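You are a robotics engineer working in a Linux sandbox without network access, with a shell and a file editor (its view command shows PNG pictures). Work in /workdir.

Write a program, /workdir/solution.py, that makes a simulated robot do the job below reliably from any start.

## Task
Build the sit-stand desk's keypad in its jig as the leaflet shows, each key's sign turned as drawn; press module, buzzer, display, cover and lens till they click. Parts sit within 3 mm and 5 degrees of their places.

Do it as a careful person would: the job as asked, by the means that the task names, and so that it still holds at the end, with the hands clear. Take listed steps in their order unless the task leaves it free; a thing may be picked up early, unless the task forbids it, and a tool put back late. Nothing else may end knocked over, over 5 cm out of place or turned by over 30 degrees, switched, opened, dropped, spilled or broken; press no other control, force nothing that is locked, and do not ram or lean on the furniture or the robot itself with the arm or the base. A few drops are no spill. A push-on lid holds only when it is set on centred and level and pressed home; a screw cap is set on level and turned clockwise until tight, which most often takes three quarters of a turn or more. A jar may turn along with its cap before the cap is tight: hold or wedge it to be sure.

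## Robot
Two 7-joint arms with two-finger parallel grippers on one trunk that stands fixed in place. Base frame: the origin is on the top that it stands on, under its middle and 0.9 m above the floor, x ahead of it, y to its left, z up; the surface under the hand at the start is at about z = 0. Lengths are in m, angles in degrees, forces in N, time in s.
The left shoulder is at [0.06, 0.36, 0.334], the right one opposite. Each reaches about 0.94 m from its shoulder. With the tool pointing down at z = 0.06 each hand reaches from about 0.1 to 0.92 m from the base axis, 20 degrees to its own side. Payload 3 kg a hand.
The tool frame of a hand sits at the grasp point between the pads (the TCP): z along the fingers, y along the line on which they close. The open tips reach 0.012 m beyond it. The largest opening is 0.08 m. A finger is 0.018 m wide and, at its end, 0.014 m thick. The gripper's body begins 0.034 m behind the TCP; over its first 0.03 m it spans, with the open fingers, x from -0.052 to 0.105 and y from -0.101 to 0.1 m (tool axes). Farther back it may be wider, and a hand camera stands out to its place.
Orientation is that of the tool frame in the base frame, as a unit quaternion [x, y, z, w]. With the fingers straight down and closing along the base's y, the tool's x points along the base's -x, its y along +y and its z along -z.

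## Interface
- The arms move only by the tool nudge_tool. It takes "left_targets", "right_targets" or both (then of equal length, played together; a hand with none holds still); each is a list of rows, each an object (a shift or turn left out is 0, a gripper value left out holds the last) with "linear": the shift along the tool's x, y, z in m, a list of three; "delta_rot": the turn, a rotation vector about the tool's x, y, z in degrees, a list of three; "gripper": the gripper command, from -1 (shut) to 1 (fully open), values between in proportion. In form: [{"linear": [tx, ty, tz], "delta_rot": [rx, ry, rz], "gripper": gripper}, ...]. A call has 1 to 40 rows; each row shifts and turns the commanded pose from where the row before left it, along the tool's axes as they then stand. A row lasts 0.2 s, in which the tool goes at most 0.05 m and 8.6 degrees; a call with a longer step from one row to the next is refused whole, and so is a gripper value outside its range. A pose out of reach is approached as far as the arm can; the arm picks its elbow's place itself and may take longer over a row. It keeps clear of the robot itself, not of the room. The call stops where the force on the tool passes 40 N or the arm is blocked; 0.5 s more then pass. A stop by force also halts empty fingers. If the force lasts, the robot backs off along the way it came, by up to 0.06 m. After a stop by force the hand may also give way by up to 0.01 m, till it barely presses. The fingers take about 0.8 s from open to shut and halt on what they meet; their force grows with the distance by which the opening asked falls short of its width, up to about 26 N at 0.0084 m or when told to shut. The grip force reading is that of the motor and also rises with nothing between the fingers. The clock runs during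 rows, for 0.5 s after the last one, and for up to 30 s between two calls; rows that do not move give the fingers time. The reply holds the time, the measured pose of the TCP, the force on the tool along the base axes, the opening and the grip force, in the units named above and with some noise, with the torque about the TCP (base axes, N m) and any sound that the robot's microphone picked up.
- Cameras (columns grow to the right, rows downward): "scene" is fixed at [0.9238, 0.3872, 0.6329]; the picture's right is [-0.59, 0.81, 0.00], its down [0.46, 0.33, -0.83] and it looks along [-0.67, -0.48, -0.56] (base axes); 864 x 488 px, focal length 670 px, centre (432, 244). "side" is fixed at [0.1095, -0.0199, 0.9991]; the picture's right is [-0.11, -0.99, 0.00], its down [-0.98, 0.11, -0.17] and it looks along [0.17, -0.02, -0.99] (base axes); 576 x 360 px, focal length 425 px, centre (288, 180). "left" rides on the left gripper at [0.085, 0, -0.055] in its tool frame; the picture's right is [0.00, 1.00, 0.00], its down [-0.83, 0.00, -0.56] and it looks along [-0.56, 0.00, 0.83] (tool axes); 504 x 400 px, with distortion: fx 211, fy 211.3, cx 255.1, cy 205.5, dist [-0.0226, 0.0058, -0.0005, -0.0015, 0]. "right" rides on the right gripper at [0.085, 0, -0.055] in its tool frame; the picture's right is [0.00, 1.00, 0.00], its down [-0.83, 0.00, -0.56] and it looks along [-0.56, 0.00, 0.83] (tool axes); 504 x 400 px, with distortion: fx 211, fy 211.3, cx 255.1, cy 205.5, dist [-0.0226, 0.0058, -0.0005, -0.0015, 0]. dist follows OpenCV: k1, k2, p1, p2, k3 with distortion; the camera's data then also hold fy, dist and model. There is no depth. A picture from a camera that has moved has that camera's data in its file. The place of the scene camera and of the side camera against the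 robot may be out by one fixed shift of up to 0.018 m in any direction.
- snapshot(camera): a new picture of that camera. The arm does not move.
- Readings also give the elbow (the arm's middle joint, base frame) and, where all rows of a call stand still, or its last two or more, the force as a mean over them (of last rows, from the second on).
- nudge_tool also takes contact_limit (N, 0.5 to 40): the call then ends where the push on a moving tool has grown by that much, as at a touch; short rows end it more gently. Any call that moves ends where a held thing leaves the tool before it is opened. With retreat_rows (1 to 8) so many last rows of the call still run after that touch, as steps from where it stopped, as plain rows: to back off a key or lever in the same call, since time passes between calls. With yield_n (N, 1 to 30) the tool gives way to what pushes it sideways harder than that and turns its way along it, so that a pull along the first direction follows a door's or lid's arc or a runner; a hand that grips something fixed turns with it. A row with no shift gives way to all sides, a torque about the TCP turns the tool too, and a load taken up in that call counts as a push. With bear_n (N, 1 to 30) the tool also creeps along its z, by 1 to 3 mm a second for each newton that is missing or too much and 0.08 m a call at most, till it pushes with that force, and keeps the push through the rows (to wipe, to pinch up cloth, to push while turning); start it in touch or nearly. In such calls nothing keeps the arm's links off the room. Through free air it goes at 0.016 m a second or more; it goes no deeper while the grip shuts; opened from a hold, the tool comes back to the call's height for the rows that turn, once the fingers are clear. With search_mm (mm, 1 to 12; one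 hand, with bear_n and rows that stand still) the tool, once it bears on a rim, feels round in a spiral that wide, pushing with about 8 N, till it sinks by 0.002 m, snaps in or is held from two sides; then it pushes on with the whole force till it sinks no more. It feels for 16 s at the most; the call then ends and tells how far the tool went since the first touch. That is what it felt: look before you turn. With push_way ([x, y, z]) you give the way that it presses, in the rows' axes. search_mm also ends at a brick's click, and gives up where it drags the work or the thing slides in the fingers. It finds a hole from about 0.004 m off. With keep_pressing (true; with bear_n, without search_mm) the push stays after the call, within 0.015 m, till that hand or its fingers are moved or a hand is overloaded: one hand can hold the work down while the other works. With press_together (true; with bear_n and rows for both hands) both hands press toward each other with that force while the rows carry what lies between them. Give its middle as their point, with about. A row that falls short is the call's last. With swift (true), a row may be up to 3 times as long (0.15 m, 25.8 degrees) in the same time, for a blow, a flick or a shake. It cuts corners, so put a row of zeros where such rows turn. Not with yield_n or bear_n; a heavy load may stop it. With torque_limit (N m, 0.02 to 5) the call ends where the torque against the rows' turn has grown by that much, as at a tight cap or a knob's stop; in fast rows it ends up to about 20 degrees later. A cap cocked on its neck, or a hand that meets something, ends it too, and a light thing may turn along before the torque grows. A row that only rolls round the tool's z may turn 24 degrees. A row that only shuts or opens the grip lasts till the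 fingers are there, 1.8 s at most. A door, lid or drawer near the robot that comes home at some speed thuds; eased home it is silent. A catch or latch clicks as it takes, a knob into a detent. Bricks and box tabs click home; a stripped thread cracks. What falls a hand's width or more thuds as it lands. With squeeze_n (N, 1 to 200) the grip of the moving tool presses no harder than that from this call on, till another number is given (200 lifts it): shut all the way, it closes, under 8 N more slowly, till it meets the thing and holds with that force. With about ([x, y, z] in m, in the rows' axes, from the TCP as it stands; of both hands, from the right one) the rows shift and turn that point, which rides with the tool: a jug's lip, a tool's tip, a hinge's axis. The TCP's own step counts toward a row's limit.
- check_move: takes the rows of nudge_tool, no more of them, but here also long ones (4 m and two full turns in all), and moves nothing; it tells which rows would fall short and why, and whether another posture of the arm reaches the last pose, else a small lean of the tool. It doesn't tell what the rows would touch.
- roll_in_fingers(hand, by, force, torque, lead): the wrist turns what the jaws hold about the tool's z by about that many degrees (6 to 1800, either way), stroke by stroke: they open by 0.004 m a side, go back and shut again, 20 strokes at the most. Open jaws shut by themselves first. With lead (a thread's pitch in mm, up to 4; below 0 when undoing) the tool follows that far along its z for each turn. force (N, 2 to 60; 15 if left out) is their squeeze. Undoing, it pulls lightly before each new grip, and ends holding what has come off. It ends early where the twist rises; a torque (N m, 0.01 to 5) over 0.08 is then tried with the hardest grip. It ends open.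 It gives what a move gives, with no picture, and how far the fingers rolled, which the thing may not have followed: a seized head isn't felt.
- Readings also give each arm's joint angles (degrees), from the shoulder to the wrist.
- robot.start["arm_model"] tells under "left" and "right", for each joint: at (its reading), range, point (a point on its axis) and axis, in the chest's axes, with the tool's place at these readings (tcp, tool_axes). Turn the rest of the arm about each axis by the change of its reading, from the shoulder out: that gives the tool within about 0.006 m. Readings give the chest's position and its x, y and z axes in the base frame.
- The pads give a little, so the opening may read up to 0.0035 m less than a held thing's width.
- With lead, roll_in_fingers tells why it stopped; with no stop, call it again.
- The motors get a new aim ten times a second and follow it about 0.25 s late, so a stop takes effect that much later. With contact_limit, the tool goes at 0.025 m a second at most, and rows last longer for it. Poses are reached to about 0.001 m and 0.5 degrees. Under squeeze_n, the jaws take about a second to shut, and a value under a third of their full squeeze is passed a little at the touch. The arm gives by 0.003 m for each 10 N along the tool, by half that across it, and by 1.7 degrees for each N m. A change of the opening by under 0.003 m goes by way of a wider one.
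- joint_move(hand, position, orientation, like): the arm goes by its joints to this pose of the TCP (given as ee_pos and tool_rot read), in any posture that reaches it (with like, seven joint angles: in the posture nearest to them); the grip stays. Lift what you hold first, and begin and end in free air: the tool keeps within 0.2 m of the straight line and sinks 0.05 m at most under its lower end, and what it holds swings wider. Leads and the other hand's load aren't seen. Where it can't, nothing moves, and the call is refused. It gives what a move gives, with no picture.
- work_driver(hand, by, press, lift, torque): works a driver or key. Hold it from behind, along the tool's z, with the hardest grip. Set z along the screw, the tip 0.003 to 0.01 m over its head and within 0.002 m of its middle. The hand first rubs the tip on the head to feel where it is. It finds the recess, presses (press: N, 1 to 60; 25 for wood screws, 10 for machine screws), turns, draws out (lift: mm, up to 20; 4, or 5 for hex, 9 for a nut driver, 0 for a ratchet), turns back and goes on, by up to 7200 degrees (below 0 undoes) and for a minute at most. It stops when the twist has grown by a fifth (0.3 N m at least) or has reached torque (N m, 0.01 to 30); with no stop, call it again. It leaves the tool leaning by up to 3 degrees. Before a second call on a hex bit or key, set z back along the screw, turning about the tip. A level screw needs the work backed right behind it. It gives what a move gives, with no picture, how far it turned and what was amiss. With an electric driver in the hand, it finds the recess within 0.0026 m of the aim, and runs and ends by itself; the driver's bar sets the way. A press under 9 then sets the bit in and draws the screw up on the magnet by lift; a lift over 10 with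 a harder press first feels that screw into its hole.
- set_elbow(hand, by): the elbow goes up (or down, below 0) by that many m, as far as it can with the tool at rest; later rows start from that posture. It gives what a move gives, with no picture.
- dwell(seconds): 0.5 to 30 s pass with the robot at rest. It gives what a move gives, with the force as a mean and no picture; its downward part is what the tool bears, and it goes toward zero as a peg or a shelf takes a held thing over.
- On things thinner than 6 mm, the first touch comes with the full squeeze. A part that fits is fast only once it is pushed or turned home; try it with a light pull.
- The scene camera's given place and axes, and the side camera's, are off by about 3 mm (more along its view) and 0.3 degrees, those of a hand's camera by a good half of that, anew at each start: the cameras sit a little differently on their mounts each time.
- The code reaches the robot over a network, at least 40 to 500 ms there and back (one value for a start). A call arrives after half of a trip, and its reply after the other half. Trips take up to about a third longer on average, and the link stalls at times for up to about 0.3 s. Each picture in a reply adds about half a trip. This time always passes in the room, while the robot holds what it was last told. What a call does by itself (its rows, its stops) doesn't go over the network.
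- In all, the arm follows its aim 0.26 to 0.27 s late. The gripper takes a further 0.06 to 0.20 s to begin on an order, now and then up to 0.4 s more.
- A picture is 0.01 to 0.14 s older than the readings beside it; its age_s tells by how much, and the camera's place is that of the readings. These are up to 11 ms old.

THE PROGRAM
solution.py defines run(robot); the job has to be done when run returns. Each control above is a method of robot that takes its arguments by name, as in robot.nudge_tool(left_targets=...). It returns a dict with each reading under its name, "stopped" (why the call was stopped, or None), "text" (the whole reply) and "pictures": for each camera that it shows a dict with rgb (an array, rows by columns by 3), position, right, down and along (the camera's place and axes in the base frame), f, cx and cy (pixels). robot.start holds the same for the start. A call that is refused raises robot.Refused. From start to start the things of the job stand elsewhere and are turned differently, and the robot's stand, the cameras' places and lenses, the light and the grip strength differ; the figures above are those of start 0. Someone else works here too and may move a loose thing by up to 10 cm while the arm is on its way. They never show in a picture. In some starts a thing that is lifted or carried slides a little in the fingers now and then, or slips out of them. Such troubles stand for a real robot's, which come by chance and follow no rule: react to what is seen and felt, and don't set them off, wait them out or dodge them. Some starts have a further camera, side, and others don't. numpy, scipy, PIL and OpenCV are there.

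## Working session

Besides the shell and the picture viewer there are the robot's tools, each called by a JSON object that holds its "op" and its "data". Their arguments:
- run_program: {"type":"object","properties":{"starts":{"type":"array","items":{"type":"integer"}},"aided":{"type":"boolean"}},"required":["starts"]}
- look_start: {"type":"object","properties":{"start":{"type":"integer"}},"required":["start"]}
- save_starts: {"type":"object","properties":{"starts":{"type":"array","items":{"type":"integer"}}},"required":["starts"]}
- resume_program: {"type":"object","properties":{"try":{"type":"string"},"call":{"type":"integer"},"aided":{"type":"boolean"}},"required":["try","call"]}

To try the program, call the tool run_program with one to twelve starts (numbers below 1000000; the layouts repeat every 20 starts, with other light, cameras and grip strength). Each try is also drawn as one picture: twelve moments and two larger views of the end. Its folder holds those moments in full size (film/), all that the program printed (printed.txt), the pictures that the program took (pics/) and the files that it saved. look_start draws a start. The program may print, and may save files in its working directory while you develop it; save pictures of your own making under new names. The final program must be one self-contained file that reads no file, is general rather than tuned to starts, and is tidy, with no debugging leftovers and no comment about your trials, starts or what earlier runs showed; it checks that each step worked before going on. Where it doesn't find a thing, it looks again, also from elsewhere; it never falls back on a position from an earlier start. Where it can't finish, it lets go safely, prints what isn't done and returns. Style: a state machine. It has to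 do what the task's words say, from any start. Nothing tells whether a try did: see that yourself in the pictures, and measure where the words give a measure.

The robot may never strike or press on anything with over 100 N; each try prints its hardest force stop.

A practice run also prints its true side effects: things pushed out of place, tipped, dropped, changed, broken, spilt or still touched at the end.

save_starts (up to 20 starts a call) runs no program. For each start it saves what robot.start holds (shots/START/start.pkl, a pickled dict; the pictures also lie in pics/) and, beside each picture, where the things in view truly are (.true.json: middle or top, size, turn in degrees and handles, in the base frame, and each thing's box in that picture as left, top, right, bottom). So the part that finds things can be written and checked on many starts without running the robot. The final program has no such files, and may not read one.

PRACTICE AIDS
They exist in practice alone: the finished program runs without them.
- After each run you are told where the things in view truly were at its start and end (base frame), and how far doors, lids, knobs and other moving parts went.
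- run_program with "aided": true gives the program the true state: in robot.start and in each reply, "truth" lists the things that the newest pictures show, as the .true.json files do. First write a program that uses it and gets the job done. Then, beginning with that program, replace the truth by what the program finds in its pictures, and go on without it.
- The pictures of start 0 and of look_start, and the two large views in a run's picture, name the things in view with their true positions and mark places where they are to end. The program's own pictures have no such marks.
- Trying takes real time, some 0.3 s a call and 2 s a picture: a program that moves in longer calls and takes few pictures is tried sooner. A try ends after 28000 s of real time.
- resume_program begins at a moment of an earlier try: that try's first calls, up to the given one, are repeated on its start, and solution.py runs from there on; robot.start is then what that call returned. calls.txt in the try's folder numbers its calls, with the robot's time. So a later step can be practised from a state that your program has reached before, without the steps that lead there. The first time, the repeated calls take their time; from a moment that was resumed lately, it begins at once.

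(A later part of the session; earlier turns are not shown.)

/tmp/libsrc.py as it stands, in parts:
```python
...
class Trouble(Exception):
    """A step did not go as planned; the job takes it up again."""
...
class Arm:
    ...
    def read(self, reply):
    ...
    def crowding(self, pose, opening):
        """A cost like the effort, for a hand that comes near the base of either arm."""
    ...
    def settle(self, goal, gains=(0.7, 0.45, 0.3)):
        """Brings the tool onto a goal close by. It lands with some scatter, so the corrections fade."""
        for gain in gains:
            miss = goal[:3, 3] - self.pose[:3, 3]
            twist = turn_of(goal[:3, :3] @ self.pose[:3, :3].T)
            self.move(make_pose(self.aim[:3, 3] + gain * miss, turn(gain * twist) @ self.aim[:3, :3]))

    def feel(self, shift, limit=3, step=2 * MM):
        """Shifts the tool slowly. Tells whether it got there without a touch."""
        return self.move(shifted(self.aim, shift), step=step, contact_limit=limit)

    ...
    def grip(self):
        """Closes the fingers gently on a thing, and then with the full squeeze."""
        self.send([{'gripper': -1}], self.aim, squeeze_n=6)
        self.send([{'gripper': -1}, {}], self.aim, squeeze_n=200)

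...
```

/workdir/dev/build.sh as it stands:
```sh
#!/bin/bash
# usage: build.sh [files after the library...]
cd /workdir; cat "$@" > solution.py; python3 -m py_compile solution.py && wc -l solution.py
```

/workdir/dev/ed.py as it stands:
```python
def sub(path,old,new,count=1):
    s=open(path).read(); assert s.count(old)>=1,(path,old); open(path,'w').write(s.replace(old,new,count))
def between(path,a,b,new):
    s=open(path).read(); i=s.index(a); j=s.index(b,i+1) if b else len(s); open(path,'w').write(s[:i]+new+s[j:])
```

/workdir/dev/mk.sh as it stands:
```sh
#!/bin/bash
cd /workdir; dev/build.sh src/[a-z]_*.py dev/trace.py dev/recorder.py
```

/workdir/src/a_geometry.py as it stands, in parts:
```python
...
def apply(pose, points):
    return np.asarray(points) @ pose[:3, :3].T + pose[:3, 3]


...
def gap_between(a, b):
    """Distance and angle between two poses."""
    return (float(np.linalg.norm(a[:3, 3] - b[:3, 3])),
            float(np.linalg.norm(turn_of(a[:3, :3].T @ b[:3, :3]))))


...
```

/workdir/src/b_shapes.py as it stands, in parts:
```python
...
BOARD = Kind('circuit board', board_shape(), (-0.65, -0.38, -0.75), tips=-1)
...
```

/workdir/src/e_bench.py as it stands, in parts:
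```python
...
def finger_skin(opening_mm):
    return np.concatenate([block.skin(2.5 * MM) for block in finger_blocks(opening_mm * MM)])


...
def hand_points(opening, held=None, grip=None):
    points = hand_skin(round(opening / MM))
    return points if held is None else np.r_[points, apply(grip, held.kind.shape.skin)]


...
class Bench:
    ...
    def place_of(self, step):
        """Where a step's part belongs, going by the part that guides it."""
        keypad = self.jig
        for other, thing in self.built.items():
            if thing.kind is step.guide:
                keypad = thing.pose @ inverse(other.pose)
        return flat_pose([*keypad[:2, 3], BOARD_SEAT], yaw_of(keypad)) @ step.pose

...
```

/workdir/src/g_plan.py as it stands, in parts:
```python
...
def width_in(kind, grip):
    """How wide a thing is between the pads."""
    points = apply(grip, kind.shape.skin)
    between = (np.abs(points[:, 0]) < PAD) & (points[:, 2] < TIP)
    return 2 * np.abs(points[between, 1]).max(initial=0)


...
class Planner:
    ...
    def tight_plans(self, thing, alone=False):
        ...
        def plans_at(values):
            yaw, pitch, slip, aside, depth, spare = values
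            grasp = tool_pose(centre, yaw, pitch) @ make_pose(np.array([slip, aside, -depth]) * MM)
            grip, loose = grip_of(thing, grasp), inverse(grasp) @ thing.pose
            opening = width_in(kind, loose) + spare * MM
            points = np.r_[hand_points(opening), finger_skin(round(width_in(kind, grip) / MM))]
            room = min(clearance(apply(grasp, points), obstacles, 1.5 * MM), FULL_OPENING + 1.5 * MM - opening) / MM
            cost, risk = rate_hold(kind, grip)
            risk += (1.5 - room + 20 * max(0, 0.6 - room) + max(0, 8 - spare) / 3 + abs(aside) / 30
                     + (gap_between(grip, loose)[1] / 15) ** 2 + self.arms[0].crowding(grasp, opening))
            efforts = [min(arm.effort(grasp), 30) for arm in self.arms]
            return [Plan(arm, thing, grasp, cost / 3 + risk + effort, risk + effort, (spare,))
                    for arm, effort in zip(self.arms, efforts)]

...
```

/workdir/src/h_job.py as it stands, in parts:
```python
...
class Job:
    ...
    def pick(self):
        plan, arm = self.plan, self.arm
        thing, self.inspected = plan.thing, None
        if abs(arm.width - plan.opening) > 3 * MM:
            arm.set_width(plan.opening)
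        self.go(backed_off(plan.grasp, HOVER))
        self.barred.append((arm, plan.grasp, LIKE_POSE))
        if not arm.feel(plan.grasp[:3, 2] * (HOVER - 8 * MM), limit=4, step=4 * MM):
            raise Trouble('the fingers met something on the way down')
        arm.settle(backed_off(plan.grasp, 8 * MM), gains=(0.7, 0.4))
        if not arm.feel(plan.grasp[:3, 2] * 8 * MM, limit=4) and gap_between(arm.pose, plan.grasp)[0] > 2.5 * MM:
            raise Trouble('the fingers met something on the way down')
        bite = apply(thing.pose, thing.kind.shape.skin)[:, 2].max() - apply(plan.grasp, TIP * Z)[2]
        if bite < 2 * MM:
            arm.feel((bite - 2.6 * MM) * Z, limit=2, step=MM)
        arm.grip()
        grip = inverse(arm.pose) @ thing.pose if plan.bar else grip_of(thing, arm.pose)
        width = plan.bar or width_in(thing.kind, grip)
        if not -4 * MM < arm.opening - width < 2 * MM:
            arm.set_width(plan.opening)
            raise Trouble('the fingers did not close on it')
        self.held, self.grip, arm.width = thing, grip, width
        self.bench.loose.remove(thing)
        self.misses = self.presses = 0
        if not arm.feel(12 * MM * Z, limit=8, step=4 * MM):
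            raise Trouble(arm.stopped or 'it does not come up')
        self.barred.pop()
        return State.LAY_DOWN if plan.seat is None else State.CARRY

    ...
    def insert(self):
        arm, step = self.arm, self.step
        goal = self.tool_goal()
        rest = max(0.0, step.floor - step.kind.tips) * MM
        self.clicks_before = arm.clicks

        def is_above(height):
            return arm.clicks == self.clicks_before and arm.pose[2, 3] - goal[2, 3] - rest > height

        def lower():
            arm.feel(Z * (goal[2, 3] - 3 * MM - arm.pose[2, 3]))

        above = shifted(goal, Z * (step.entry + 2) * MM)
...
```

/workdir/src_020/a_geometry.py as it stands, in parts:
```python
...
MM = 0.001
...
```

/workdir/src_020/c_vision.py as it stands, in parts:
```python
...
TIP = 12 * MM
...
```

```bash
cd /workdir && python3 - <<'E'
exec(open('/workdir/dev/ed.py').read())
p='/workdir/src/g_plan.py'
sub(p,'''            opening = width_in(kind, loose) + spare * MM
            points = np.r_[hand_points(opening), finger_skin(round(width_in(kind, grip) / MM))]''','''            opening, closed = width_in(kind, loose) + spare * MM, width_in(kind, grip)
            points = np.r_[hand_points(opening), finger_skin(round(closed / MM))]''')
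sub(p,'''+ self.arms[0].crowding(grasp, opening))''','''+ max(self.arms[0].crowding(grasp, width) for width in (opening, closed)))''')
E
python3 dev/q2.py 018:30,324,buzzer; for s in 29 39 31; do echo == $s; awk '/ lens$/ {f=1} f' runs/020_start$s/log.txt | grep -v "check\]" | cut -c1-150 | head -42; done
```

```text
018:30,324,buzzer [array([156., 398.,  14.])]
    6 15s l buzzer[156. 398.] shift c5.9 r5.0 e0.3 cr2.0 yaw23 p58 o29 at[-4.1 -4.3 13.5] bite1.8 lay[50.  8.]
        laying 348.37 36.17 26.26 25.00 -43.30 -150.00 0.0s
    total 15s
== 29
CHOOSE_GRASP #870 t=1115.3 cpu=66 left lens
   plan left lens direct cost 0.8 open 41 grasp 340.58 -212.72 30.83 0.00 0.00 -90.10
INSPECT #872 t=1115.3 cpu=66 left lens
   measure lens 340.20 -212.42 17.04 -0.00 0.00 90.30 0.79 moved 0.5 2
CHOOSE_GRASP #880 t=1124.8 cpu=66 left lens
   plan left lens direct cost -0.8 open 41 grasp 340.20 -212.42 30.84 -0.00 0.00 -89.70
PICK #881 t=1124.8 cpu=66 left lens
   feel True  {'limit': 4, 'step': 0.004} 343.20 -213.80 38.30 -0.16 -0.32 -90.08 [-0.9, -0.6, -0.3]
   settle [-0.7, 0.8, -1.4] 0.4
   feel True  {'limit': 4} 339.60 -212.10 28.60 -0.24 0.24 -89.60 [-0.2, 0.9, 0.1]
   closed 26.3
   feel True  {'limit': 8, 'step': 0.004} 340.50 -212.00 41.50 -0.24 0.24 -89.60 [0.3, -0.7, -0.3]
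CARRY #889 t=1138.1 cpu=66 left lens
   inhand [-0.0, -0.1, -0.1] [-0.0, -0.9, -0.0] 0.72 50
   inhand [-1.8, -0.0, -2.6] [0.0, -7.5, -0.0] 0.62 50
   guide cover 0.46 -0.51 0.82 -0.00 0.00 -0.10
INSERT #892 t=1141.5 cpu=67 left lens
   settle [-0.1, 0.5, -0.6] 0.4
   feel False   -0.53 -0.16 3.44 0.16 0.08 -0.25 [0.6, 0.0, 4.0]
   bear None 3  0.26 0.06 4.44 0.24 0.16 0.31 [-0.4, 0.7, 0.4]
   feel False   -0.24 -0.07 3.34 0.08 0.16 0.31 [-1.9, 0.7, 3.8]
   bear None 3  -0.13 0.84 4.84 0.16 0.08 0.23 [-0.6, 1.5, -0.3]
   feel False   -0.43 0.75 3.74 0.16 0.08 0.31 [-0.2, -0.5, 1.7]
   [904 nudge] the left tool went since the first touch: [-0.0016, -0.0031, 0.0002]
   bear None 8 {'search_mm': 3} 0.44 -1.95 4.54 0.16 0.24 0.88 [-0.2, 0.1, 0.2]
PRINT lens: it does not go in
CARRY #906 t=1181.5 cpu=67 left lens
   inhand [0.0, 0.0, -0.0] [-0.0, -1.0, -0.0] 0.77 49
   inhand [1.6, 0.0, -1.9] [-0.0, -1.6, 0.0] 0.63 48
   guide cover -0.79 0.18 0.83 0.00 0.00 0.03
INSERT #908 t=1182.8 cpu=67 left lens
   settle [-0.1, 0.3, 0.0] 0.3
   feel False   0.50 -0.35 3.54 -0.08 -0.16 0.19 [-0.1, 0.4, 0.4]
   bear None 3  1.20 0.65 3.54 -0.08 -0.16 0.27 [0.5, 0.0, 1.6]
   feel False   1.10 0.45 3.54 -0.08 -0.16 0.27 [0.6, -0.8, 1.5]
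   bear None 3  -0.92 -0.13 4.34 -0.00 -0.08 0.19 [0.2, -2.3, 0.3]
   feel False   -0.52 -0.03 3.54 -0.00 -0.08 0.11 [0.1, -0.3, 2.4]
   [920 nudge] the left tool went since the first touch: [0.0009, -0.0017, 0.0001]
   bear None 8 {'search_mm': 3} 1.25 -0.33 3.34 -0.00 0.08 0.92 [1.6, 0.1, 1.0]
PRINT lens: it does not go in
LAY_DOWN #922 t=1222.9 cpu=67 left lens
   feel False   356.20 61.60 20.70 -0.00 0.16 -89.35 [1.5, 0.1, 0.9]
== 39
CHOOSE_GRASP #731 t=727.3 cpu=56 left lens
   plan left lens direct cost 0.8 open 41 grasp 340.16 -212.23 30.97 -0.00 0.00 -89.86
INSPECT #733 t=727.3 cpu=57 left lens
   measure lens 339.99 -212.28 16.92 -0.00 0.00 90.01 0.81 moved 0.3 2
CHOOSE_GRASP #741 t=733.7 cpu=57 left lens
   plan left lens direct cost -0.9 open 41 grasp 339.99 -212.28 30.72 -0.00 0.00 -89.99
PICK #742 t=733.7 cpu=57 left lens
   feel True  {'limit': 4, 'step': 0.004} 340.30 -211.90 36.00 0.32 0.49 -89.68 [0.3, -1.1, 0.4]
   settle [-0.4, -0.1, -0.7] 0.2
   feel True  {'limit': 4} 339.10 -212.00 29.50 -0.00 -0.16 -90.32 [-0.7, 0.2, -0.4]
   closed 26.2
   feel True  {'limit': 8, 'step': 0.004} 339.50 -212.70 41.80 -0.00 -0.16 -90.32 [0.5, -0.4, 0.9]
CARRY #750 t=744.6 cpu=57 left lens
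   inhand [-0.2, -0.1, -0.1] [0.0, -1.0, -0.0] 0.70 49
   inhand [-1.4, -0.0, 0.0] [0.0, 0.3, -0.0] 0.65 47
   guide cover -0.33 0.20 0.80 0.00 0.00 -0.01
INSERT #753 t=747.5 cpu=57 left lens
   settle [0.6, -0.2, -0.7] 0.2
   feel False   0.37 0.28 2.62 -0.24 -0.08 0.11 [-0.1, 0.6, 1.0]
   bear None 3  0.37 0.38 2.62 -0.24 -0.08 0.11 [-0.6, 0.4, 0.5]
   feel False   0.35 0.30 2.72 -0.16 -0.00 0.11 [0.5, 0.7, 1.2]
   bear None 3  -0.35 -0.20 2.52 -0.16 -0.00 0.03 [-0.2, -0.7, -0.2]
   feel False   -0.35 -0.30 2.52 -0.16 -0.00 0.03 [0.1, -0.7, 0.7]
   [765 nudge] the left tool went since the first touch: [-0.0009, -0.0017, 0.0004] | stopped in row 8 (left hand): it sank and bears again, or is hel
   bear None 8 {'search_mm': 3} 1.54 -1.30 2.72 -0.16 0.48 0.43 [1.1, 1.1, 1.6]
PRINT lens: it does not go in
CARRY #766 t=770.4 cpu=57 left lens
   inhand [-0.2, -0.1, -0.1] [0.0, -1.1, -0.0] 0.78 49
   inhand [1.6, 0.2, -1.6] [0.0, -0.0, 0.0] 0.72 49
   guide cover -1.01 -0.10 0.81 0.00 0.00 0.12
INSERT #768 t=771.2 cpu=57 left lens
   settle [0.3, 0.6, -0.1] 0.3
   feel False   -0.36 0.40 3.62 0.08 0.08 0.31 [0.4, 0.3, 0.5]
   bear None 3  -0.05 -0.42 3.32 0.00 -0.00 0.23 [-0.1, -0.6, -0.1]
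   feel False   0.05 -0.52 2.52 0.00 -0.00 0.23 [0.1, 0.9, 1.2]
   bear None 3  0.26 0.68 2.62 0.00 -0.00 0.23 [-1.2, 0.5, 0.6]
   feel False   0.16 0.48 2.62 0.00 -0.00 0.23 [0.4, -0.9, 0.4]
   [780 nudge] the left tool went since the first touch: [-0.0009, -0.0019, 0.0003] | stopped in row 8 (left hand): it sank and bears again, or is hel
   bear None 8 {'search_mm': 3} 2.08 -0.53 2.52 -0.00 0.32 0.31 [-0.1, 2.0, 1.9]
PRINT lens: it does not go in
LAY_DOWN #781 t=794.0 cpu=57 left lens
   feel False   354.00 59.20 21.60 0.00 0.16 -90.16 [0.2, -0.1, 0.3]
== 31
CHOOSE_GRASP #768 t=892.5 cpu=60 right lens
   plan right lens direct cost 0.8 open 41 grasp 340.39 -311.96 30.78 0.00 0.00 90.30
INSPECT #770 t=892.5 cpu=60 right lens
   measure lens 340.43 -311.74 16.99 0.00 0.00 90.51 0.75 moved 0.2 2
CHOOSE_GRASP #779 t=906.5 cpu=60 right lens
   plan right lens direct cost -1.2 open 41 grasp 340.43 -311.74 30.79 0.00 0.00 90.51
PICK #780 t=906.5 cpu=60 right lens
   feel True  {'limit': 4, 'step': 0.004} 341.10 -311.00 37.50 -0.08 0.40 90.81 [0.2, 0.1, -0.5]
   settle [-0.0, -0.2, -0.3] 0.2
   feel True  {'limit': 4} 340.40 -312.00 30.20 0.00 -0.16 90.49 [-0.9, 0.0, -0.1]
   closed 25.7
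   feel True  {'limit': 8, 'step': 0.004} 340.30 -311.70 43.30 0.00 -0.16 90.49 [0.5, 0.0, 0.0]
CARRY #788 t=918.7 cpu=60 right lens
   [796 nudge] right hand out of reach, approached as far as the arm can: row 2 (row 2: joint 5, 6 at its end (1 is at the shoulder); short by 0.031 m
   [797 nudge] right hand out of reach, approached as far as the arm can: row 1 (row 1: joint 5, 6 at its end (1 is at the shoulder); short by 0.033 m
   [798 nudge] right hand out of reach, approached as far as the arm can: row 1 (row 1: joint 5, 6 at its end (1 is at the shoulder); short by 0.021 m
   [799 nudge] right hand out of reach, approached as far as the arm can: row 1 (row 1: joint 5, 6 at its end (1 is at the shoulder); short by 0.033 m
   unwound right 340.30 -311.70 43.30 0.00 -0.16 90.49 [32.0, 22.0, -33.0, 148.0, -136.0, -17.0, 48.0] -> 347.50 -288.50 157.40 0.41 -0.73 90.40 [76.0
PRINT lens: no free way for the hand
RECOVER #805 t=925.0 cpu=61 right lens
LAY_DOWN #806 t=927.7 cpu=61 right lens
   feel False   355.70 -39.40 22.30 -0.16 -0.49 90.16 [-0.4, 0.9, 0.2]
CHOOSE_GRASP #812 t=936.2 cpu=61 right lens
   [817 nudge] right hand out of reach, approached as far as the arm can: row 1 (row 1: joint 6, 7 at its end (1 is at the shoulder); short by 0.036 m
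   [818 nudge] right hand out of reach, approached as far as the arm can: row 1 (row 1: joint 5, 6, 7 at its end (1 is at the shoulder); short by 0.01
   [819 nudge] right hand out of reach, approached as far as the arm can: row 1 (row 1: joint 5, 6, 7 at its end (1 is at the shoulder); short by 0.02
   [820 nudge] right hand out of reach, approached as far as the arm can: row 1 (row 1: joint 5, 6, 7 at its end (1 is at the shoulder); short by 0.02
   [821 nudge] right hand out of reach, approached as far as the arm can: row 1 (row 1: joint 5, 6, 7 at its end (1 is at the shoulder); short by 0.02
   unwound right 356.10 -40.20 56.00 0.00 -0.49 90.16 [61.0, 36.0, -19.0, 114.0, -160.0, -33.0, 119.0] -> 356.90 -74.60 109.10 1.70 -2.19 90.00 [62.0,
   [828 nudge] right hand out of reach, approached as far as the arm can: row 1 (row 1: joint 5, 6, 7 at its end (1 is at the shoulder); short by 0.02
   [829 nudge] right hand out of reach, approached as far as the arm can: row 1 (row 1: joint 5, 6, 7 at its end (1 is at the shoulder); short by 0.02
   [830 nudge] right hand out of reach, approached as far as the arm can: row 1 (row 1: joint 5, 6 at its end (1 is at the shoulder); short by 0.024 m
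   [831 nudge] right hand out of reach, approached as far as the arm can: row 1 (row 1: joint 5, 6 at its end (1 is at the shoulder); short by 0.021 m
   [832 nudge] right hand out of reach, approached as far as the arm can: row 1 (row 1: joint 5, 6 at its end (1 is at the shoulder); short by 0.031 m
   unwound right 356.90 -74.60 109.10 1.70 -2.19 90.00 [62.0, 25.0, -23.0, 122.0, -163.0, -33.0, 117.0] -> 356.60 -96.10 143.90 3.57 -3.89 90.08 [64.0
PRINT lens: no free way for the hand
RECOVER #838 t=947.4 cpu=62 right lens
CHOOSE_GRASP #839 t=949.6 cpu=62 right lens
   [840 nudge] right hand out of reach, approached as far as the arm can: row 1 (row 1: joint 5, 6 at its end (1 is at the shoulder); short by 0.02 m 
   [841 nudge] right hand out of reach, approached as far as the arm can: row 1 (row 1: joint 5, 6 at its end (1 is at the shoulder); short by 0.022 m
   [842 nudge] right hand out of reach, approached as far as the arm can: row 1 (row 1: joint 5, 6 at its end (1 is at the shoulder); short by 0.024 m
   [843 nudge] right hand out of reach, approached as far as the arm can: row 1 (row 1: joint 5, 6 at its end (1 is at the shoulder); short by 0.019 m
```

```bash
cd /workdir && python3 - <<'E'
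exec(open('/workdir/dev/ed.py').read())
h='/workdir/src/h_job.py'
between(h,'        if not arm.feel(plan.grasp[:3, 2] * 8 * MM','        arm.grip()','''        if arm.feel(plan.grasp[:3, 2] * 8 * MM, limit=4):
            for _ in range(4):
                if gap_between(arm.pose, plan.grasp)[0] > 0.9 * MM:
                    arm.settle(plan.grasp, gains=(0.5,))
        elif gap_between(arm.pose, plan.grasp)[0] > 2.5 * MM:
            raise Trouble('the fingers met something on the way down')
        bite = apply(thing.pose, thing.kind.shape.skin)[:, 2].max() - apply(plan.grasp, TIP * Z)[2]
        if bite < 2 * MM and thing.kind is BOARD:
            arm.feel((bite - 2.6 * MM) * Z, limit=2, step=MM)
''')
sub(h,'''        if not -4 * MM < arm.opening - width < 2 * MM:
''','''        if not -4 * MM < arm.opening - width < (2 if plan.seat is not None else 6) * MM:
''')
sub(h,'''        self.held, self.grip, arm.width = thing, grip, width
''','''        self.held, self.grip, arm.width = thing, grip, max(width, arm.opening)
''')
sub(h,'''        rest = max(0.0, step.floor - step.kind.tips) * MM
''','''        rest = max(0.0, self.bench.place_of(step)[2, 3] + step.floor * MM - apply(goal, TIP * Z)[2])
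''')
E
grep -n "bite" -B3 -A3 src_020/h_job.py | head -20; grep -n "rest" src/h_job.py | head -20
```

```text
341-        arm.settle(backed_off(plan.grasp, 8 * MM), gains=(0.7, 0.4))
342-        if not arm.feel(plan.grasp[:3, 2] * 8 * MM, limit=4) and gap_between(arm.pose, plan.grasp)[0] > 2.5 * MM:
343-            raise Trouble('the fingers met something on the way down')
344:        bite = apply(thing.pose, thing.kind.shape.skin)[:, 2].max() - apply(plan.grasp, TIP * Z)[2]
345:        if bite < 2 * MM:
346:            arm.feel((bite - 2.6 * MM) * Z, limit=2, step=MM)
347-        arm.grip()
348-        grip = inverse(arm.pose) @ thing.pose if plan.bar else grip_of(thing, arm.pose)
349-        width = plan.bar or width_in(thing.kind, grip)
77:        if not self.arm.resting:
79:            self.travel(self.arm.rest)
165:        for arm in sorted(self.arms, key=lambda arm: arm.resting):
196:            self.go(tool_pose((x, y, max(z, 0.35)), 0), tool_pose((min(x, 0.38), y, 0.35), 0), arm.rest)
220:        for arm in sorted(self.arms, key=lambda arm: arm.resting):
436:        rest = max(0.0, self.bench.place_of(step)[2, 3] + step.floor * MM - apply(goal, TIP * Z)[2])
440:            return arm.clicks == self.clicks_before and arm.pose[2, 3] - goal[2, 3] - rest > height
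```

```bash
cd /workdir && dev/mk.sh
```

```text
2168 solution.py
```

{"op": "run_program", "data": {"starts": [22,25,30,33,34,36,37,38,31,24], "aided": true}}

```text
start 22: the program ran to its end; ended at 857 s after 852 calls; force stops 0; side effects: none; picture: runs/023_start22/film.png
truly, at the start (base frame, m): circuit board middle [0.38, 0.235, 0.019], turned -90.0 degrees; key dome middle [0.333, 0.448, 0.005], turned 134.0 degrees; key dome middle [0.45, 0.312, 0.005], turned -81.0 degrees; key dome middle [0.149, 0.058, 0.013], turned -95.0 degrees; key dome middle [0.224, 0.349, 0.013], turned -51.0 degrees; key frame middle [0.312, 0.146, 0.013], turned -88.0 degrees; arrow keycap middle [0.433, 0.092, 0.014], turned -77.0 degrees; arrow keycap middle [0.203, -0.136, 0.016], turned -179.0 degrees; sit keycap middle [0.244, -0.158, 0.016], turned 94.0 degrees; stand keycap middle [0.302, -0.054, 0.016], turned -180.0 degrees; radio module middle [0.271, 0.401, 0.013], turned 32.0 degrees; buzzer middle [0.292, 0.285, 0.013], turned 61.0 degrees; height display middle [0.313, 0.337, 0.013], turned 129.0 degrees; keypad cover middle [0.376, -0.137, 0.015], turned -82.0 degrees; display lens middle [0.29, -0.162, 0.019], turned -90.0 degrees; sponge middle [0.38, 0.56, 0.016]
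truly, at the end (base frame, m): circuit board middle [0.201, 0.1, 0.017], turned -90.0 degrees; key dome middle [0.201, 0.088, 0.021], turned 30.0 degrees; key dome middle [0.45, 0.312, 0.005], turned -81.0 degrees; key dome middle [0.201, 0.122, 0.021], turned 174.0 degrees; key dome middle [0.202, 0.089, 0.031], turned -101.0 degrees; key frame middle [0.312, 0.146, 0.013], turned -88.0 degrees; arrow keycap middle [0.435, 0.092, 0.013], turned -79.0 degrees; arrow keycap middle [0.203, -0.136, 0.016], turned -179.0 degrees; sit keycap middle [0.244, -0.158, 0.016], turned 94.0 degrees; stand keycap middle [0.302, -0.054, 0.016], turned -180.0 degrees; radio module middle [0.186, 0.189, 0.021], turned 90.0 degrees; buzzer middle [0.186, 0.157, 0.021], turned -30.0 degrees; height display middle [0.211, 0.168, 0.021], turned -90.0 degrees; keypad cover middle [0.376, -0.137, 0.015], turned -82.0 degrees; display lens middle [0.29, -0.162, 0.019], turned -90.0 degrees; sponge middle [0.38, 0.56, 0.016]
key dome: stopped in row 2 (left hand): the arm was blocked (arm near the robot's body); the commanded pose is
key dome: it does not go in
key dome: it has slid in the fingers
key dome: it does not go in
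key dome: it has slid in the fingers
key dome: it does not go in
key dome: it does not go in
key dome: it does not go in
key dome: it does not go in
key dome: it does not go in
key dome: it has slid in the fingers
key dome: it does not go in
key dome: it does not go in
key dome: it does not go in
key dome: it has slid in the fingers
key dome: it does not go in
key dome: it has slid in the fingers
Not done: key dome, key dome, key dome, key frame, arrow key, arrow key, sit key, stand key, cover, lens

start 25: the program ran to its end; ended at 877 s after 812 calls; force stops 0; side effects: none; picture: runs/023_start25/film.png
truly, at the start (base frame, m): circuit board middle [0.43, 0.185, 0.019], turned -90.0 degrees; key dome middle [0.204, 0.194, 0.013], turned 24.0 degrees; key dome middle [0.389, 0.358, 0.013], turned 143.0 degrees; key dome middle [0.334, 0.373, 0.008], turned 176.0 degrees; key dome middle [0.487, 0.233, 0.005], turned -4.0 degrees; key frame middle [0.342, 0.106, 0.013], turned -72.0 degrees; arrow keycap middle [0.344, -0.034, 0.016], turned -127.0 degrees; arrow keycap middle [0.276, -0.185, 0.016], turned 10.0 degrees; sit keycap middle [0.222, -0.268, 0.014], turned 72.0 degrees; stand keycap middle [0.305, -0.308, 0.008], turned -161.0 degrees; radio module middle [0.488, 0.201, 0.005], turned 59.0 degrees; buzzer middle [0.34, 0.24, 0.013], turned 48.0 degrees; height display middle [0.4, 0.315, 0.013], turned -175.0 degrees; keypad cover middle [0.44, -0.148, 0.015], turned -100.0 degrees; display lens middle [0.34, -0.212, 0.019], turned -90.0 degrees; keypad leaflet middle [0.635, 0.093, 0.133], turned -94.0 degrees
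truly, at the end (base frame, m): circuit board middle [0.25, 0.049, 0.017], turned -90.0 degrees; key dome middle [0.25, 0.003, 0.021], turned 53.0 degrees; key dome middle [0.25, 0.071, 0.021], turned 158.0 degrees; key dome middle [0.25, -0.031, 0.021], turned -93.0 degrees; key dome middle [0.25, 0.037, 0.021], turned -96.0 degrees; key frame middle [0.25, 0.021, 0.021], turned -90.0 degrees; arrow keycap middle [0.25, 0.072, 0.03], turned -90.0 degrees; arrow keycap middle [0.25, 0.038, 0.03], turned 90.0 degrees; sit keycap middle [0.25, 0.004, 0.03], turned -91.0 degrees; stand keycap middle [0.25, -0.03, 0.03], turned -90.0 degrees; radio module middle [0.236, 0.138, 0.021], turned 90.0 degrees; height display middle [0.26, 0.117, 0.021], turned 90.0 degrees; keypad cover middle [0.25, 0.049, 0.023], turned -91.0 degrees; display lens middle [0.261, 0.117, 0.031], turned -91.0 degrees; blue microfibre cloth middle [0.609, -0.45, 0.009]
truly, parts that move: spray bottle trigger turns from 0 (shut) to 20 (open) degrees: -0 at the start, -0 to -0 on the way, -0 at the end
The keypad is built.

start 30: the program ran to its end; ended at 1321 s after 1017 calls; force stops 0; side effects: none; picture: runs/023_start30/film.png
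truly, at the start (base frame, m): circuit board middle [0.38, 0.235, 0.019], turned -90.0 degrees; key dome middle [0.434, 0.077, 0.005], turned 59.0 degrees; key dome middle [0.358, 0.379, 0.013], turned -106.0 degrees; key dome middle [0.27, 0.033, 0.013], turned -2.0 degrees; key dome middle [0.326, 0.267, 0.013], turned -58.0 degrees; key frame middle [0.29, 0.135, 0.013], turned -90.0 degrees; arrow keycap middle [0.225, -0.174, 0.016], turned 89.0 degrees; arrow keycap middle [0.273, -0.265, 0.008], turned 151.0 degrees; sit keycap middle [0.212, -0.22, 0.013], turned 99.0 degrees; stand keycap middle [0.264, -0.085, 0.016], turned -15.0 degrees; radio module middle [0.182, 0.342, 0.013], turned 139.0 degrees; buzzer middle [0.157, 0.397, 0.013], turned 131.0 degrees; height display middle [0.167, 0.246, 0.013], turned 105.0 degrees; keypad cover middle [0.388, -0.169, 0.015], turned -75.0 degrees; display lens middle [0.29, -0.162, 0.019], turned -90.0 degrees; spray bottle trigger middle [0.617, 0.383, 0.225], turned to -0.0 degrees (shut 0.0, open 20.0)
truly, at the end (base frame, m): circuit board middle [0.201, 0.1, 0.017], turned -90.0 degrees; key dome middle [0.201, 0.02, 0.021], turned -32.0 degrees; key dome middle [0.201, 0.054, 0.021], turned 162.0 degrees; key dome middle [0.201, 0.122, 0.021], turned -77.0 degrees; key dome middle [0.201, 0.089, 0.021], turned -58.0 degrees; key frame middle [0.201, 0.072, 0.021], turned -90.0 degrees; arrow keycap middle [0.201, 0.123, 0.03], turned -90.0 degrees; arrow keycap middle [0.201, 0.089, 0.03], turned 90.0 degrees; sit keycap middle [0.201, 0.055, 0.03], turned -90.0 degrees; stand keycap middle [0.201, 0.021, 0.03], turned -90.0 degrees; radio module middle [0.187, 0.189, 0.021], turned 90.0 degrees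; buzzer middle [0.187, 0.157, 0.021], turned 11.0 degrees; height display middle [0.211, 0.168, 0.021], turned 89.0 degrees; keypad cover middle [0.201, 0.101, 0.023], turned -90.0 degrees; display lens middle [0.211, 0.169, 0.031], turned -90.0 degrees; sponge middle [0.38, 0.56, 0.016]
truly, parts that move: spray bottle trigger turns from 0 (shut) to 20 (open) degrees: -0 at the start, -0 to -0 on the way, -0 at the end
buzzer: the fingers did not close on it
buzzer: there is no way to take it
The keypad is built.

start 33: the program ran to its end; ended at 1316 s after 1231 calls; force stops 0; side effects: none; picture: runs/023_start33/film.png
truly, at the start (base frame, m): circuit board middle [0.38, 0.285, 0.019], turned -90.0 degrees; key dome middle [0.122, 0.063, 0.005], turned -59.0 degrees; key dome middle [0.17, 0.444, 0.013], turned 48.0 degrees; key dome middle [0.12, 0.113, 0.005], turned -105.0 degrees; key dome middle [0.182, 0.351, 0.013], turned -90.0 degrees; key frame middle [0.29, 0.185, 0.013], turned -90.0 degrees; arrow keycap middle [0.375, 0.156, 0.016], turned -84.0 degrees; arrow keycap middle [0.244, -0.129, 0.016], turned 54.0 degrees; sit keycap middle [0.206, 0.004, 0.016], turned 116.0 degrees; stand keycap middle [0.191, -0.096, 0.016], turned -15.0 degrees; radio module middle [0.156, 0.299, 0.013], turned -146.0 degrees; buzzer middle [0.225, 0.354, 0.013], turned -75.0 degrees; height display middle [0.301, 0.453, 0.013], turned 128.0 degrees; keypad cover middle [0.38, 0.015, 0.015], turned -90.0 degrees; display lens middle [0.29, -0.112, 0.019], turned -90.0 degrees; keypad leaflet middle [0.583, 0.145, 0.133], turned -101.0 degrees
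truly, at the end (base frame, m): circuit board middle [0.201, 0.151, 0.017], turned -90.0 degrees; key dome middle [0.201, 0.173, 0.021], turned -62.0 degrees; key dome middle [0.201, 0.139, 0.021], turned -165.0 degrees; key frame middle [0.201, 0.121, 0.021], turned -90.0 degrees; arrow keycap middle [0.2, 0.173, 0.03], turned -90.0 degrees; arrow keycap middle [0.201, 0.139, 0.03], turned 90.0 degrees; sit keycap middle [0.201, 0.105, 0.03], turned -90.0 degrees; stand keycap middle [0.201, 0.071, 0.03], turned -90.0 degrees; radio module middle [0.186, 0.24, 0.021], turned -90.0 degrees; buzzer middle [0.186, 0.208, 0.021], turned -135.0 degrees; height display middle [0.211, 0.219, 0.021], turned 90.0 degrees; keypad cover middle [0.201, 0.151, 0.023], turned -89.0 degrees; display lens middle [0.21, 0.219, 0.031], turned -90.0 degrees; sponge middle [0.38, 0.61, 0.016]; spray bottle middle [0.604, 0.503, 0.135], turned 104.0 degrees; spray bottle trigger middle [0.613, 0.467, 0.225], turned to -0.0 degrees (shut 0.0, open 20.0)
truly, parts that move: spray bottle trigger turns from 0 (shut) to 20 (open) degrees: -0 at the start, -0 to -0 on the way, -0 at the end
cover: stopped in row 9 (right hand): the held thing left the tool; the commanded pose is now the measured one
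The keypad is built.

start 34: the program ran to its end; ended at 984 s after 838 calls; force stops 0; side effects: none; picture: runs/023_start34/film.png
truly, at the start (base frame, m): circuit board middle [0.43, 0.185, 0.019], turned -90.0 degrees; key dome middle [0.258, 0.354, 0.013], turned -173.0 degrees; key dome middle [0.32, 0.267, 0.013], turned -135.0 degrees; key dome middle [0.318, 0.33, 0.013], turned -74.0 degrees; key dome middle [0.183, 0.196, 0.008], turned 86.0 degrees; key frame middle [0.34, 0.085, 0.013], turned -90.0 degrees; arrow keycap middle [0.311, -0.096, 0.016], turned -90.0 degrees; arrow keycap middle [0.204, -0.226, 0.016], turned -164.0 degrees; sit keycap middle [0.433, -0.22, 0.016], turned 8.0 degrees; stand keycap middle [0.335, -0.298, 0.008], turned -53.0 degrees; radio module middle [0.421, 0.336, 0.013], turned 165.0 degrees; buzzer middle [0.217, 0.293, 0.013], turned -19.0 degrees; height display middle [0.3, 0.417, 0.005], turned -21.0 degrees; keypad cover middle [0.43, -0.085, 0.015], turned -90.0 degrees; display lens middle [0.34, -0.212, 0.019], turned -90.0 degrees; keypad leaflet middle [0.618, 0.042, 0.133], turned -94.0 degrees
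truly, at the end (base frame, m): circuit board middle [0.251, 0.051, 0.017], turned -90.0 degrees; key dome middle [0.251, 0.004, 0.021], turned 157.0 degrees; key dome middle [0.251, 0.073, 0.021], turned -90.0 degrees; key dome middle [0.25, 0.039, 0.021], turned -74.0 degrees; key dome middle [0.251, -0.029, 0.021], turned 132.0 degrees; key frame middle [0.251, 0.022, 0.021], turned -90.0 degrees; arrow keycap middle [0.251, 0.073, 0.03], turned -90.0 degrees; arrow keycap middle [0.251, 0.039, 0.03], turned 90.0 degrees; sit keycap middle [0.251, 0.005, 0.03], turned -90.0 degrees; stand keycap middle [0.251, -0.029, 0.03], turned -90.0 degrees; radio module middle [0.236, 0.14, 0.021], turned 91.0 degrees; height display middle [0.261, 0.119, 0.021], turned 91.0 degrees; keypad cover middle [0.25, 0.051, 0.023], turned -90.0 degrees; display lens middle [0.26, 0.119, 0.031], turned -90.0 degrees; sponge middle [0.43, 0.51, 0.016]; blue microfibre cloth middle [0.609, -0.45, 0.009]
truly, parts that move: spray bottle trigger turns from 0 (shut) to 20 (open) degrees: -0 at the start, -0 to -0 on the way, -0 at the end
arrow key: the fingers met something on the way down
The keypad is built.

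start 36: the program ran to its end; ended at 271 s after 239 calls; force stops 0; side effects: none; picture: runs/023_start36/film.png
truly, at the start (base frame, m): circuit board middle [0.38, 0.135, 0.019], turned -90.0 degrees; key dome middle [0.312, 0.203, 0.013], turned -121.0 degrees; key dome middle [0.438, 0.029, 0.008], turned -86.0 degrees; key dome middle [0.307, 0.115, 0.013], turned -152.0 degrees; key dome middle [0.203, 0.268, 0.013], turned 81.0 degrees; key frame middle [0.29, -0.048, 0.013], turned 114.0 degrees; arrow keycap middle [0.291, -0.207, 0.016], turned -172.0 degrees; arrow keycap middle [0.304, -0.325, 0.013], turned 30.0 degrees; sit keycap middle [0.332, -0.268, 0.016], turned 74.0 degrees; stand keycap middle [0.247, -0.287, 0.016], turned 11.0 degrees; radio module middle [0.183, 0.172, 0.013], turned -99.0 degrees; buzzer middle [0.164, 0.279, 0.013], turned 177.0 degrees; height display middle [0.311, 0.304, 0.013], turned 172.0 degrees; keypad cover middle [0.38, -0.135, 0.015], turned -90.0 degrees; display lens middle [0.29, -0.262, 0.019], turned -90.0 degrees; spray bottle trigger middle [0.664, 0.302, 0.225], turned to -0.0 degrees (shut 0.0, open 20.0)
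truly, at the end (base frame, m): circuit board middle [0.2, -0.001, 0.017], turned -90.0 degrees; key dome middle [0.312, 0.203, 0.013], turned -121.0 degrees; key dome middle [0.438, 0.029, 0.008], turned -86.0 degrees; key dome middle [0.307, 0.115, 0.013], turned -153.0 degrees; key dome middle [0.203, 0.268, 0.013], turned 81.0 degrees; key frame middle [0.29, -0.048, 0.013], turned 114.0 degrees; arrow keycap middle [0.291, -0.207, 0.016], turned -172.0 degrees; arrow keycap middle [0.304, -0.325, 0.013], turned 30.0 degrees; sit keycap middle [0.332, -0.268, 0.016], turned 74.0 degrees; stand keycap middle [0.247, -0.287, 0.016], turned 11.0 degrees; radio module middle [0.184, 0.088, 0.021], turned -90.0 degrees; buzzer middle [0.164, 0.279, 0.013], turned 176.0 degrees; height display middle [0.311, 0.304, 0.013], turned 172.0 degrees; keypad cover middle [0.38, -0.135, 0.015], turned -90.0 degrees; display lens middle [0.29, -0.262, 0.019], turned -90.0 degrees; sponge middle [0.38, 0.46, 0.016]
truly, parts that move: spray bottle trigger turns from 0 (shut) to 20 (open) degrees: -0 at the start, -0 to -0 on the way, -0 at the end
buzzer: there is no way to take it
buzzer: there is no way to take it
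buzzer: there is no way to take it
buzzer: there is no way to take it
Not done: buzzer, display, key dome, key dome, key dome, key dome, key frame, arrow key, arrow key, sit key, s

start 37: the program ran to its end; ended at 1316 s after 1251 calls; force stops 0; side effects: none; picture: runs/023_start37/film.png
truly, at the start (base frame, m): circuit board middle [0.43, 0.085, 0.019], turned -90.0 degrees; key dome middle [0.183, 0.011, 0.008], turned -94.0 degrees; key dome middle [0.176, -0.112, 0.005], turned 49.0 degrees; key dome middle [0.195, 0.287, 0.005], turned 136.0 degrees; key dome middle [0.393, 0.258, 0.013], turned -63.0 degrees; key frame middle [0.34, -0.015, 0.013], turned -90.0 degrees; arrow keycap middle [0.305, -0.241, 0.016], turned 60.0 degrees; arrow keycap middle [0.21, -0.296, 0.016], turned -23.0 degrees; sit keycap middle [0.202, -0.347, 0.016], turned 16.0 degrees; stand keycap middle [0.219, -0.227, 0.016], turned -123.0 degrees; radio module middle [0.485, -0.025, 0.005], turned -85.0 degrees; buzzer middle [0.201, 0.05, 0.013], turned -83.0 degrees; height display middle [0.205, 0.159, 0.013], turned -58.0 degrees; keypad cover middle [0.43, -0.185, 0.015], turned -90.0 degrees; display lens middle [0.34, -0.312, 0.019], turned -90.0 degrees; spray bottle trigger middle [0.667, 0.262, 0.225], turned to -0.0 degrees (shut 0.0, open 20.0)
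truly, at the end (base frame, m): circuit board middle [0.25, -0.051, 0.017], turned -90.0 degrees; key dome middle [0.25, -0.063, 0.021], turned 77.0 degrees; key dome middle [0.25, -0.029, 0.021], turned -153.0 degrees; key frame middle [0.25, -0.08, 0.021], turned -90.0 degrees; arrow keycap middle [0.25, -0.029, 0.03], turned -90.0 degrees; arrow keycap middle [0.25, -0.063, 0.03], turned 90.0 degrees; sit keycap middle [0.25, -0.097, 0.03], turned -89.0 degrees; stand keycap middle [0.25, -0.131, 0.03], turned -90.0 degrees; radio module middle [0.236, 0.038, 0.021], turned 90.0 degrees; height display middle [0.26, 0.017, 0.021], turned 90.0 degrees; keypad cover middle [0.249, -0.051, 0.023], turned -89.0 degrees; display lens middle [0.259, 0.017, 0.031], turned -89.0 degrees; sponge middle [0.43, 0.41, 0.016]; blue microfibre cloth middle [0.609, -0.55, 0.009]; yellow terry cloth middle [0.321, 0.919, -0.047]; rubber stamp middle [0.57, 0.82, -0.011], turned -90.0 degrees
truly, parts that move: spray bottle trigger turns from 0 (shut) to 20 (open) degrees: -0 at the start, -0 to -0 on the way, -0 at the end
display: it has slid in the fingers
key dome: the fingers did not close on it
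key dome: the fingers did not close on it
stand key: it does not go in
stand key: it does not go in
The keypad is built.

start 38: the program ran to its end; ended at 879 s after 808 calls; force stops 0; side effects: none; picture: runs/023_start38/film.png
truly, at the start (base frame, m): circuit board middle [0.43, 0.185, 0.019], turned -90.0 degrees; key dome middle [0.256, 0.261, 0.013], turned -127.0 degrees; key dome middle [0.345, 0.369, 0.008], turned 0.0 degrees; key dome middle [0.483, 0.195, 0.005], turned -166.0 degrees; key dome middle [0.381, 0.189, 0.013], turned -159.0 degrees; key frame middle [0.34, 0.085, 0.013], turned -90.0 degrees; arrow keycap middle [0.305, -0.093, 0.016], turned -63.0 degrees; arrow keycap middle [0.359, -0.15, 0.016], turned -92.0 degrees; sit keycap middle [0.281, -0.192, 0.016], turned -34.0 degrees; stand keycap middle [0.22, -0.162, 0.016], turned -108.0 degrees; radio module middle [0.202, 0.31, 0.013], turned 69.0 degrees; buzzer middle [0.252, 0.347, 0.013], turned -79.0 degrees; height display middle [0.315, 0.239, 0.013], turned 16.0 degrees; keypad cover middle [0.442, -0.056, 0.015], turned 79.0 degrees; display lens middle [0.34, -0.212, 0.019], turned -90.0 degrees; spray bottle trigger middle [0.709, 0.37, 0.225], turned to -0.0 degrees (shut 0.0, open 20.0)
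truly, at the end (base frame, m): circuit board middle [0.25, 0.05, 0.017], turned -90.0 degrees; key dome middle [0.25, 0.038, 0.021], turned -126.0 degrees; key dome middle [0.25, -0.029, 0.021], turned -19.0 degrees; key dome middle [0.25, 0.004, 0.021], turned 102.0 degrees; key dome middle [0.25, 0.072, 0.021], turned 126.0 degrees; key frame middle [0.25, 0.022, 0.021], turned -90.0 degrees; arrow keycap middle [0.25, 0.072, 0.03], turned -90.0 degrees; arrow keycap middle [0.25, 0.038, 0.03], turned 90.0 degrees; sit keycap middle [0.25, 0.005, 0.03], turned -90.0 degrees; stand keycap middle [0.25, -0.03, 0.03], turned -90.0 degrees; radio module middle [0.236, 0.139, 0.021], turned 90.0 degrees; buzzer middle [0.236, 0.107, 0.021], turned -169.0 degrees; height display middle [0.261, 0.118, 0.021], turned 90.0 degrees; keypad cover middle [0.25, 0.05, 0.023], turned -90.0 degrees; display lens middle [0.26, 0.118, 0.031], turned -90.0 degrees; sponge middle [0.43, 0.51, 0.016]
truly, parts that move: spray bottle trigger turns from 0 (shut) to 20 (open) degrees: -0 at the start, -0 to -0 on the way, -0 at the end
The keypad is built.

start 31: the program ran to its end; ended at 947 s after 848 calls; force stops 1, the hardest at 40 N; side effects: none; picture: runs/023_start31/film.png
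truly, at the start (base frame, m): circuit board middle [0.43, 0.085, 0.019], turned -90.0 degrees; key dome middle [0.222, 0.204, 0.013], turned 178.0 degrees; key dome middle [0.343, -0.106, 0.013], turned -127.0 degrees; key dome middle [0.406, -0.051, 0.013], turned 105.0 degrees; key dome middle [0.359, 0.122, 0.013], turned -64.0 degrees; key frame middle [0.34, -0.015, 0.013], turned -90.0 degrees; arrow keycap middle [0.293, -0.321, 0.016], turned 91.0 degrees; arrow keycap middle [0.188, -0.312, 0.014], turned -19.0 degrees; sit keycap middle [0.414, -0.32, 0.016], turned -157.0 degrees; stand keycap middle [0.301, -0.226, 0.016], turned -166.0 degrees; radio module middle [0.229, 0.239, 0.013], turned 162.0 degrees; buzzer middle [0.306, 0.146, 0.013], turned -77.0 degrees; height display middle [0.22, 0.329, 0.005], turned -18.0 degrees; keypad cover middle [0.43, -0.185, 0.015], turned -90.0 degrees; display lens middle [0.34, -0.312, 0.019], turned -90.0 degrees; spray bottle middle [0.657, 0.332, 0.135], turned 137.0 degrees
truly, at the end (base frame, m): circuit board middle [0.251, -0.051, 0.017], turned -90.0 degrees; key dome middle [0.251, -0.131, 0.021], turned 177.0 degrees; key dome middle [0.251, -0.096, 0.021], turned -63.0 degrees; key frame middle [0.251, -0.08, 0.021], turned -90.0 degrees; arrow keycap middle [0.251, -0.028, 0.03], turned -90.0 degrees; arrow keycap middle [0.251, -0.062, 0.03], turned 90.0 degrees; sit keycap middle [0.251, -0.096, 0.03], turned -90.0 degrees; stand keycap middle [0.252, -0.13, 0.03], turned -90.0 degrees; radio module middle [0.236, 0.038, 0.021], turned 90.0 degrees; height display middle [0.26, 0.017, 0.021], turned 90.0 degrees; keypad cover middle [0.251, -0.051, 0.023], turned -90.0 degrees; display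 lens middle [0.26, 0.018, 0.031], turned -89.0 degrees; sponge middle [0.43, 0.41, 0.016]; blue microfibre cloth middle [0.609, -0.55, 0.009]
The keypad is built.

start 24: the program ran to its end; ended at 1448 s after 926 calls; force stops 1, the hardest at 40 N; side effects: none; picture: runs/023_start24/film.png
truly, at the start (base frame, m): circuit board middle [0.43, 0.185, 0.019], turned -90.0 degrees; key dome middle [0.485, 0.055, 0.005], turned 66.0 degrees; key dome middle [0.328, 0.373, 0.008], turned 175.0 degrees; key dome middle [0.311, 0.316, 0.013], turned 12.0 degrees; key dome middle [0.199, 0.191, 0.013], turned 62.0 degrees; key frame middle [0.339, 0.051, 0.013], turned 113.0 degrees; arrow keycap middle [0.277, -0.365, 0.008], turned -51.0 degrees; arrow keycap middle [0.358, -0.072, 0.016], turned -56.0 degrees; sit keycap middle [0.332, -0.144, 0.016], turned -178.0 degrees; stand keycap middle [0.27, -0.274, 0.013], turned -121.0 degrees; radio module middle [0.309, 0.175, 0.013], turned -16.0 degrees; buzzer middle [0.494, 0.127, 0.005], turned -168.0 degrees; height display middle [0.372, 0.369, 0.011], turned -94.0 degrees; keypad cover middle [0.443, -0.096, 0.015], turned 89.0 degrees; display lens middle [0.34, -0.212, 0.019], turned -90.0 degrees; spray bottle trigger middle [0.742, 0.386, 0.225], turned to -0.0 degrees (shut 0.0, open 20.0)
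truly, at the end (base frame, m): circuit board middle [0.25, 0.05, 0.017], turned -90.0 degrees; key frame middle [0.251, 0.022, 0.021], turned 90.0 degrees; arrow keycap middle [0.25, 0.038, 0.03], turned 90.0 degrees; arrow keycap middle [0.25, 0.072, 0.03], turned -90.0 degrees; sit keycap middle [0.251, 0.004, 0.03], turned -90.0 degrees; stand keycap middle [0.251, -0.03, 0.03], turned -90.0 degrees; height display middle [0.26, 0.118, 0.021], turned -90.0 degrees; keypad cover middle [0.25, 0.05, 0.023], turned -90.0 degrees; display lens middle [0.26, 0.118, 0.031], turned -89.0 degrees; sponge middle [0.43, 0.51, 0.016]; blue microfibre cloth middle [0.609, -0.45, 0.009]
truly, parts that move: spray bottle trigger turns from 0 (shut) to 20 (open) degrees: -0 at the start, -0 to -0 on the way, -0 at the end
The keypad is built.
```

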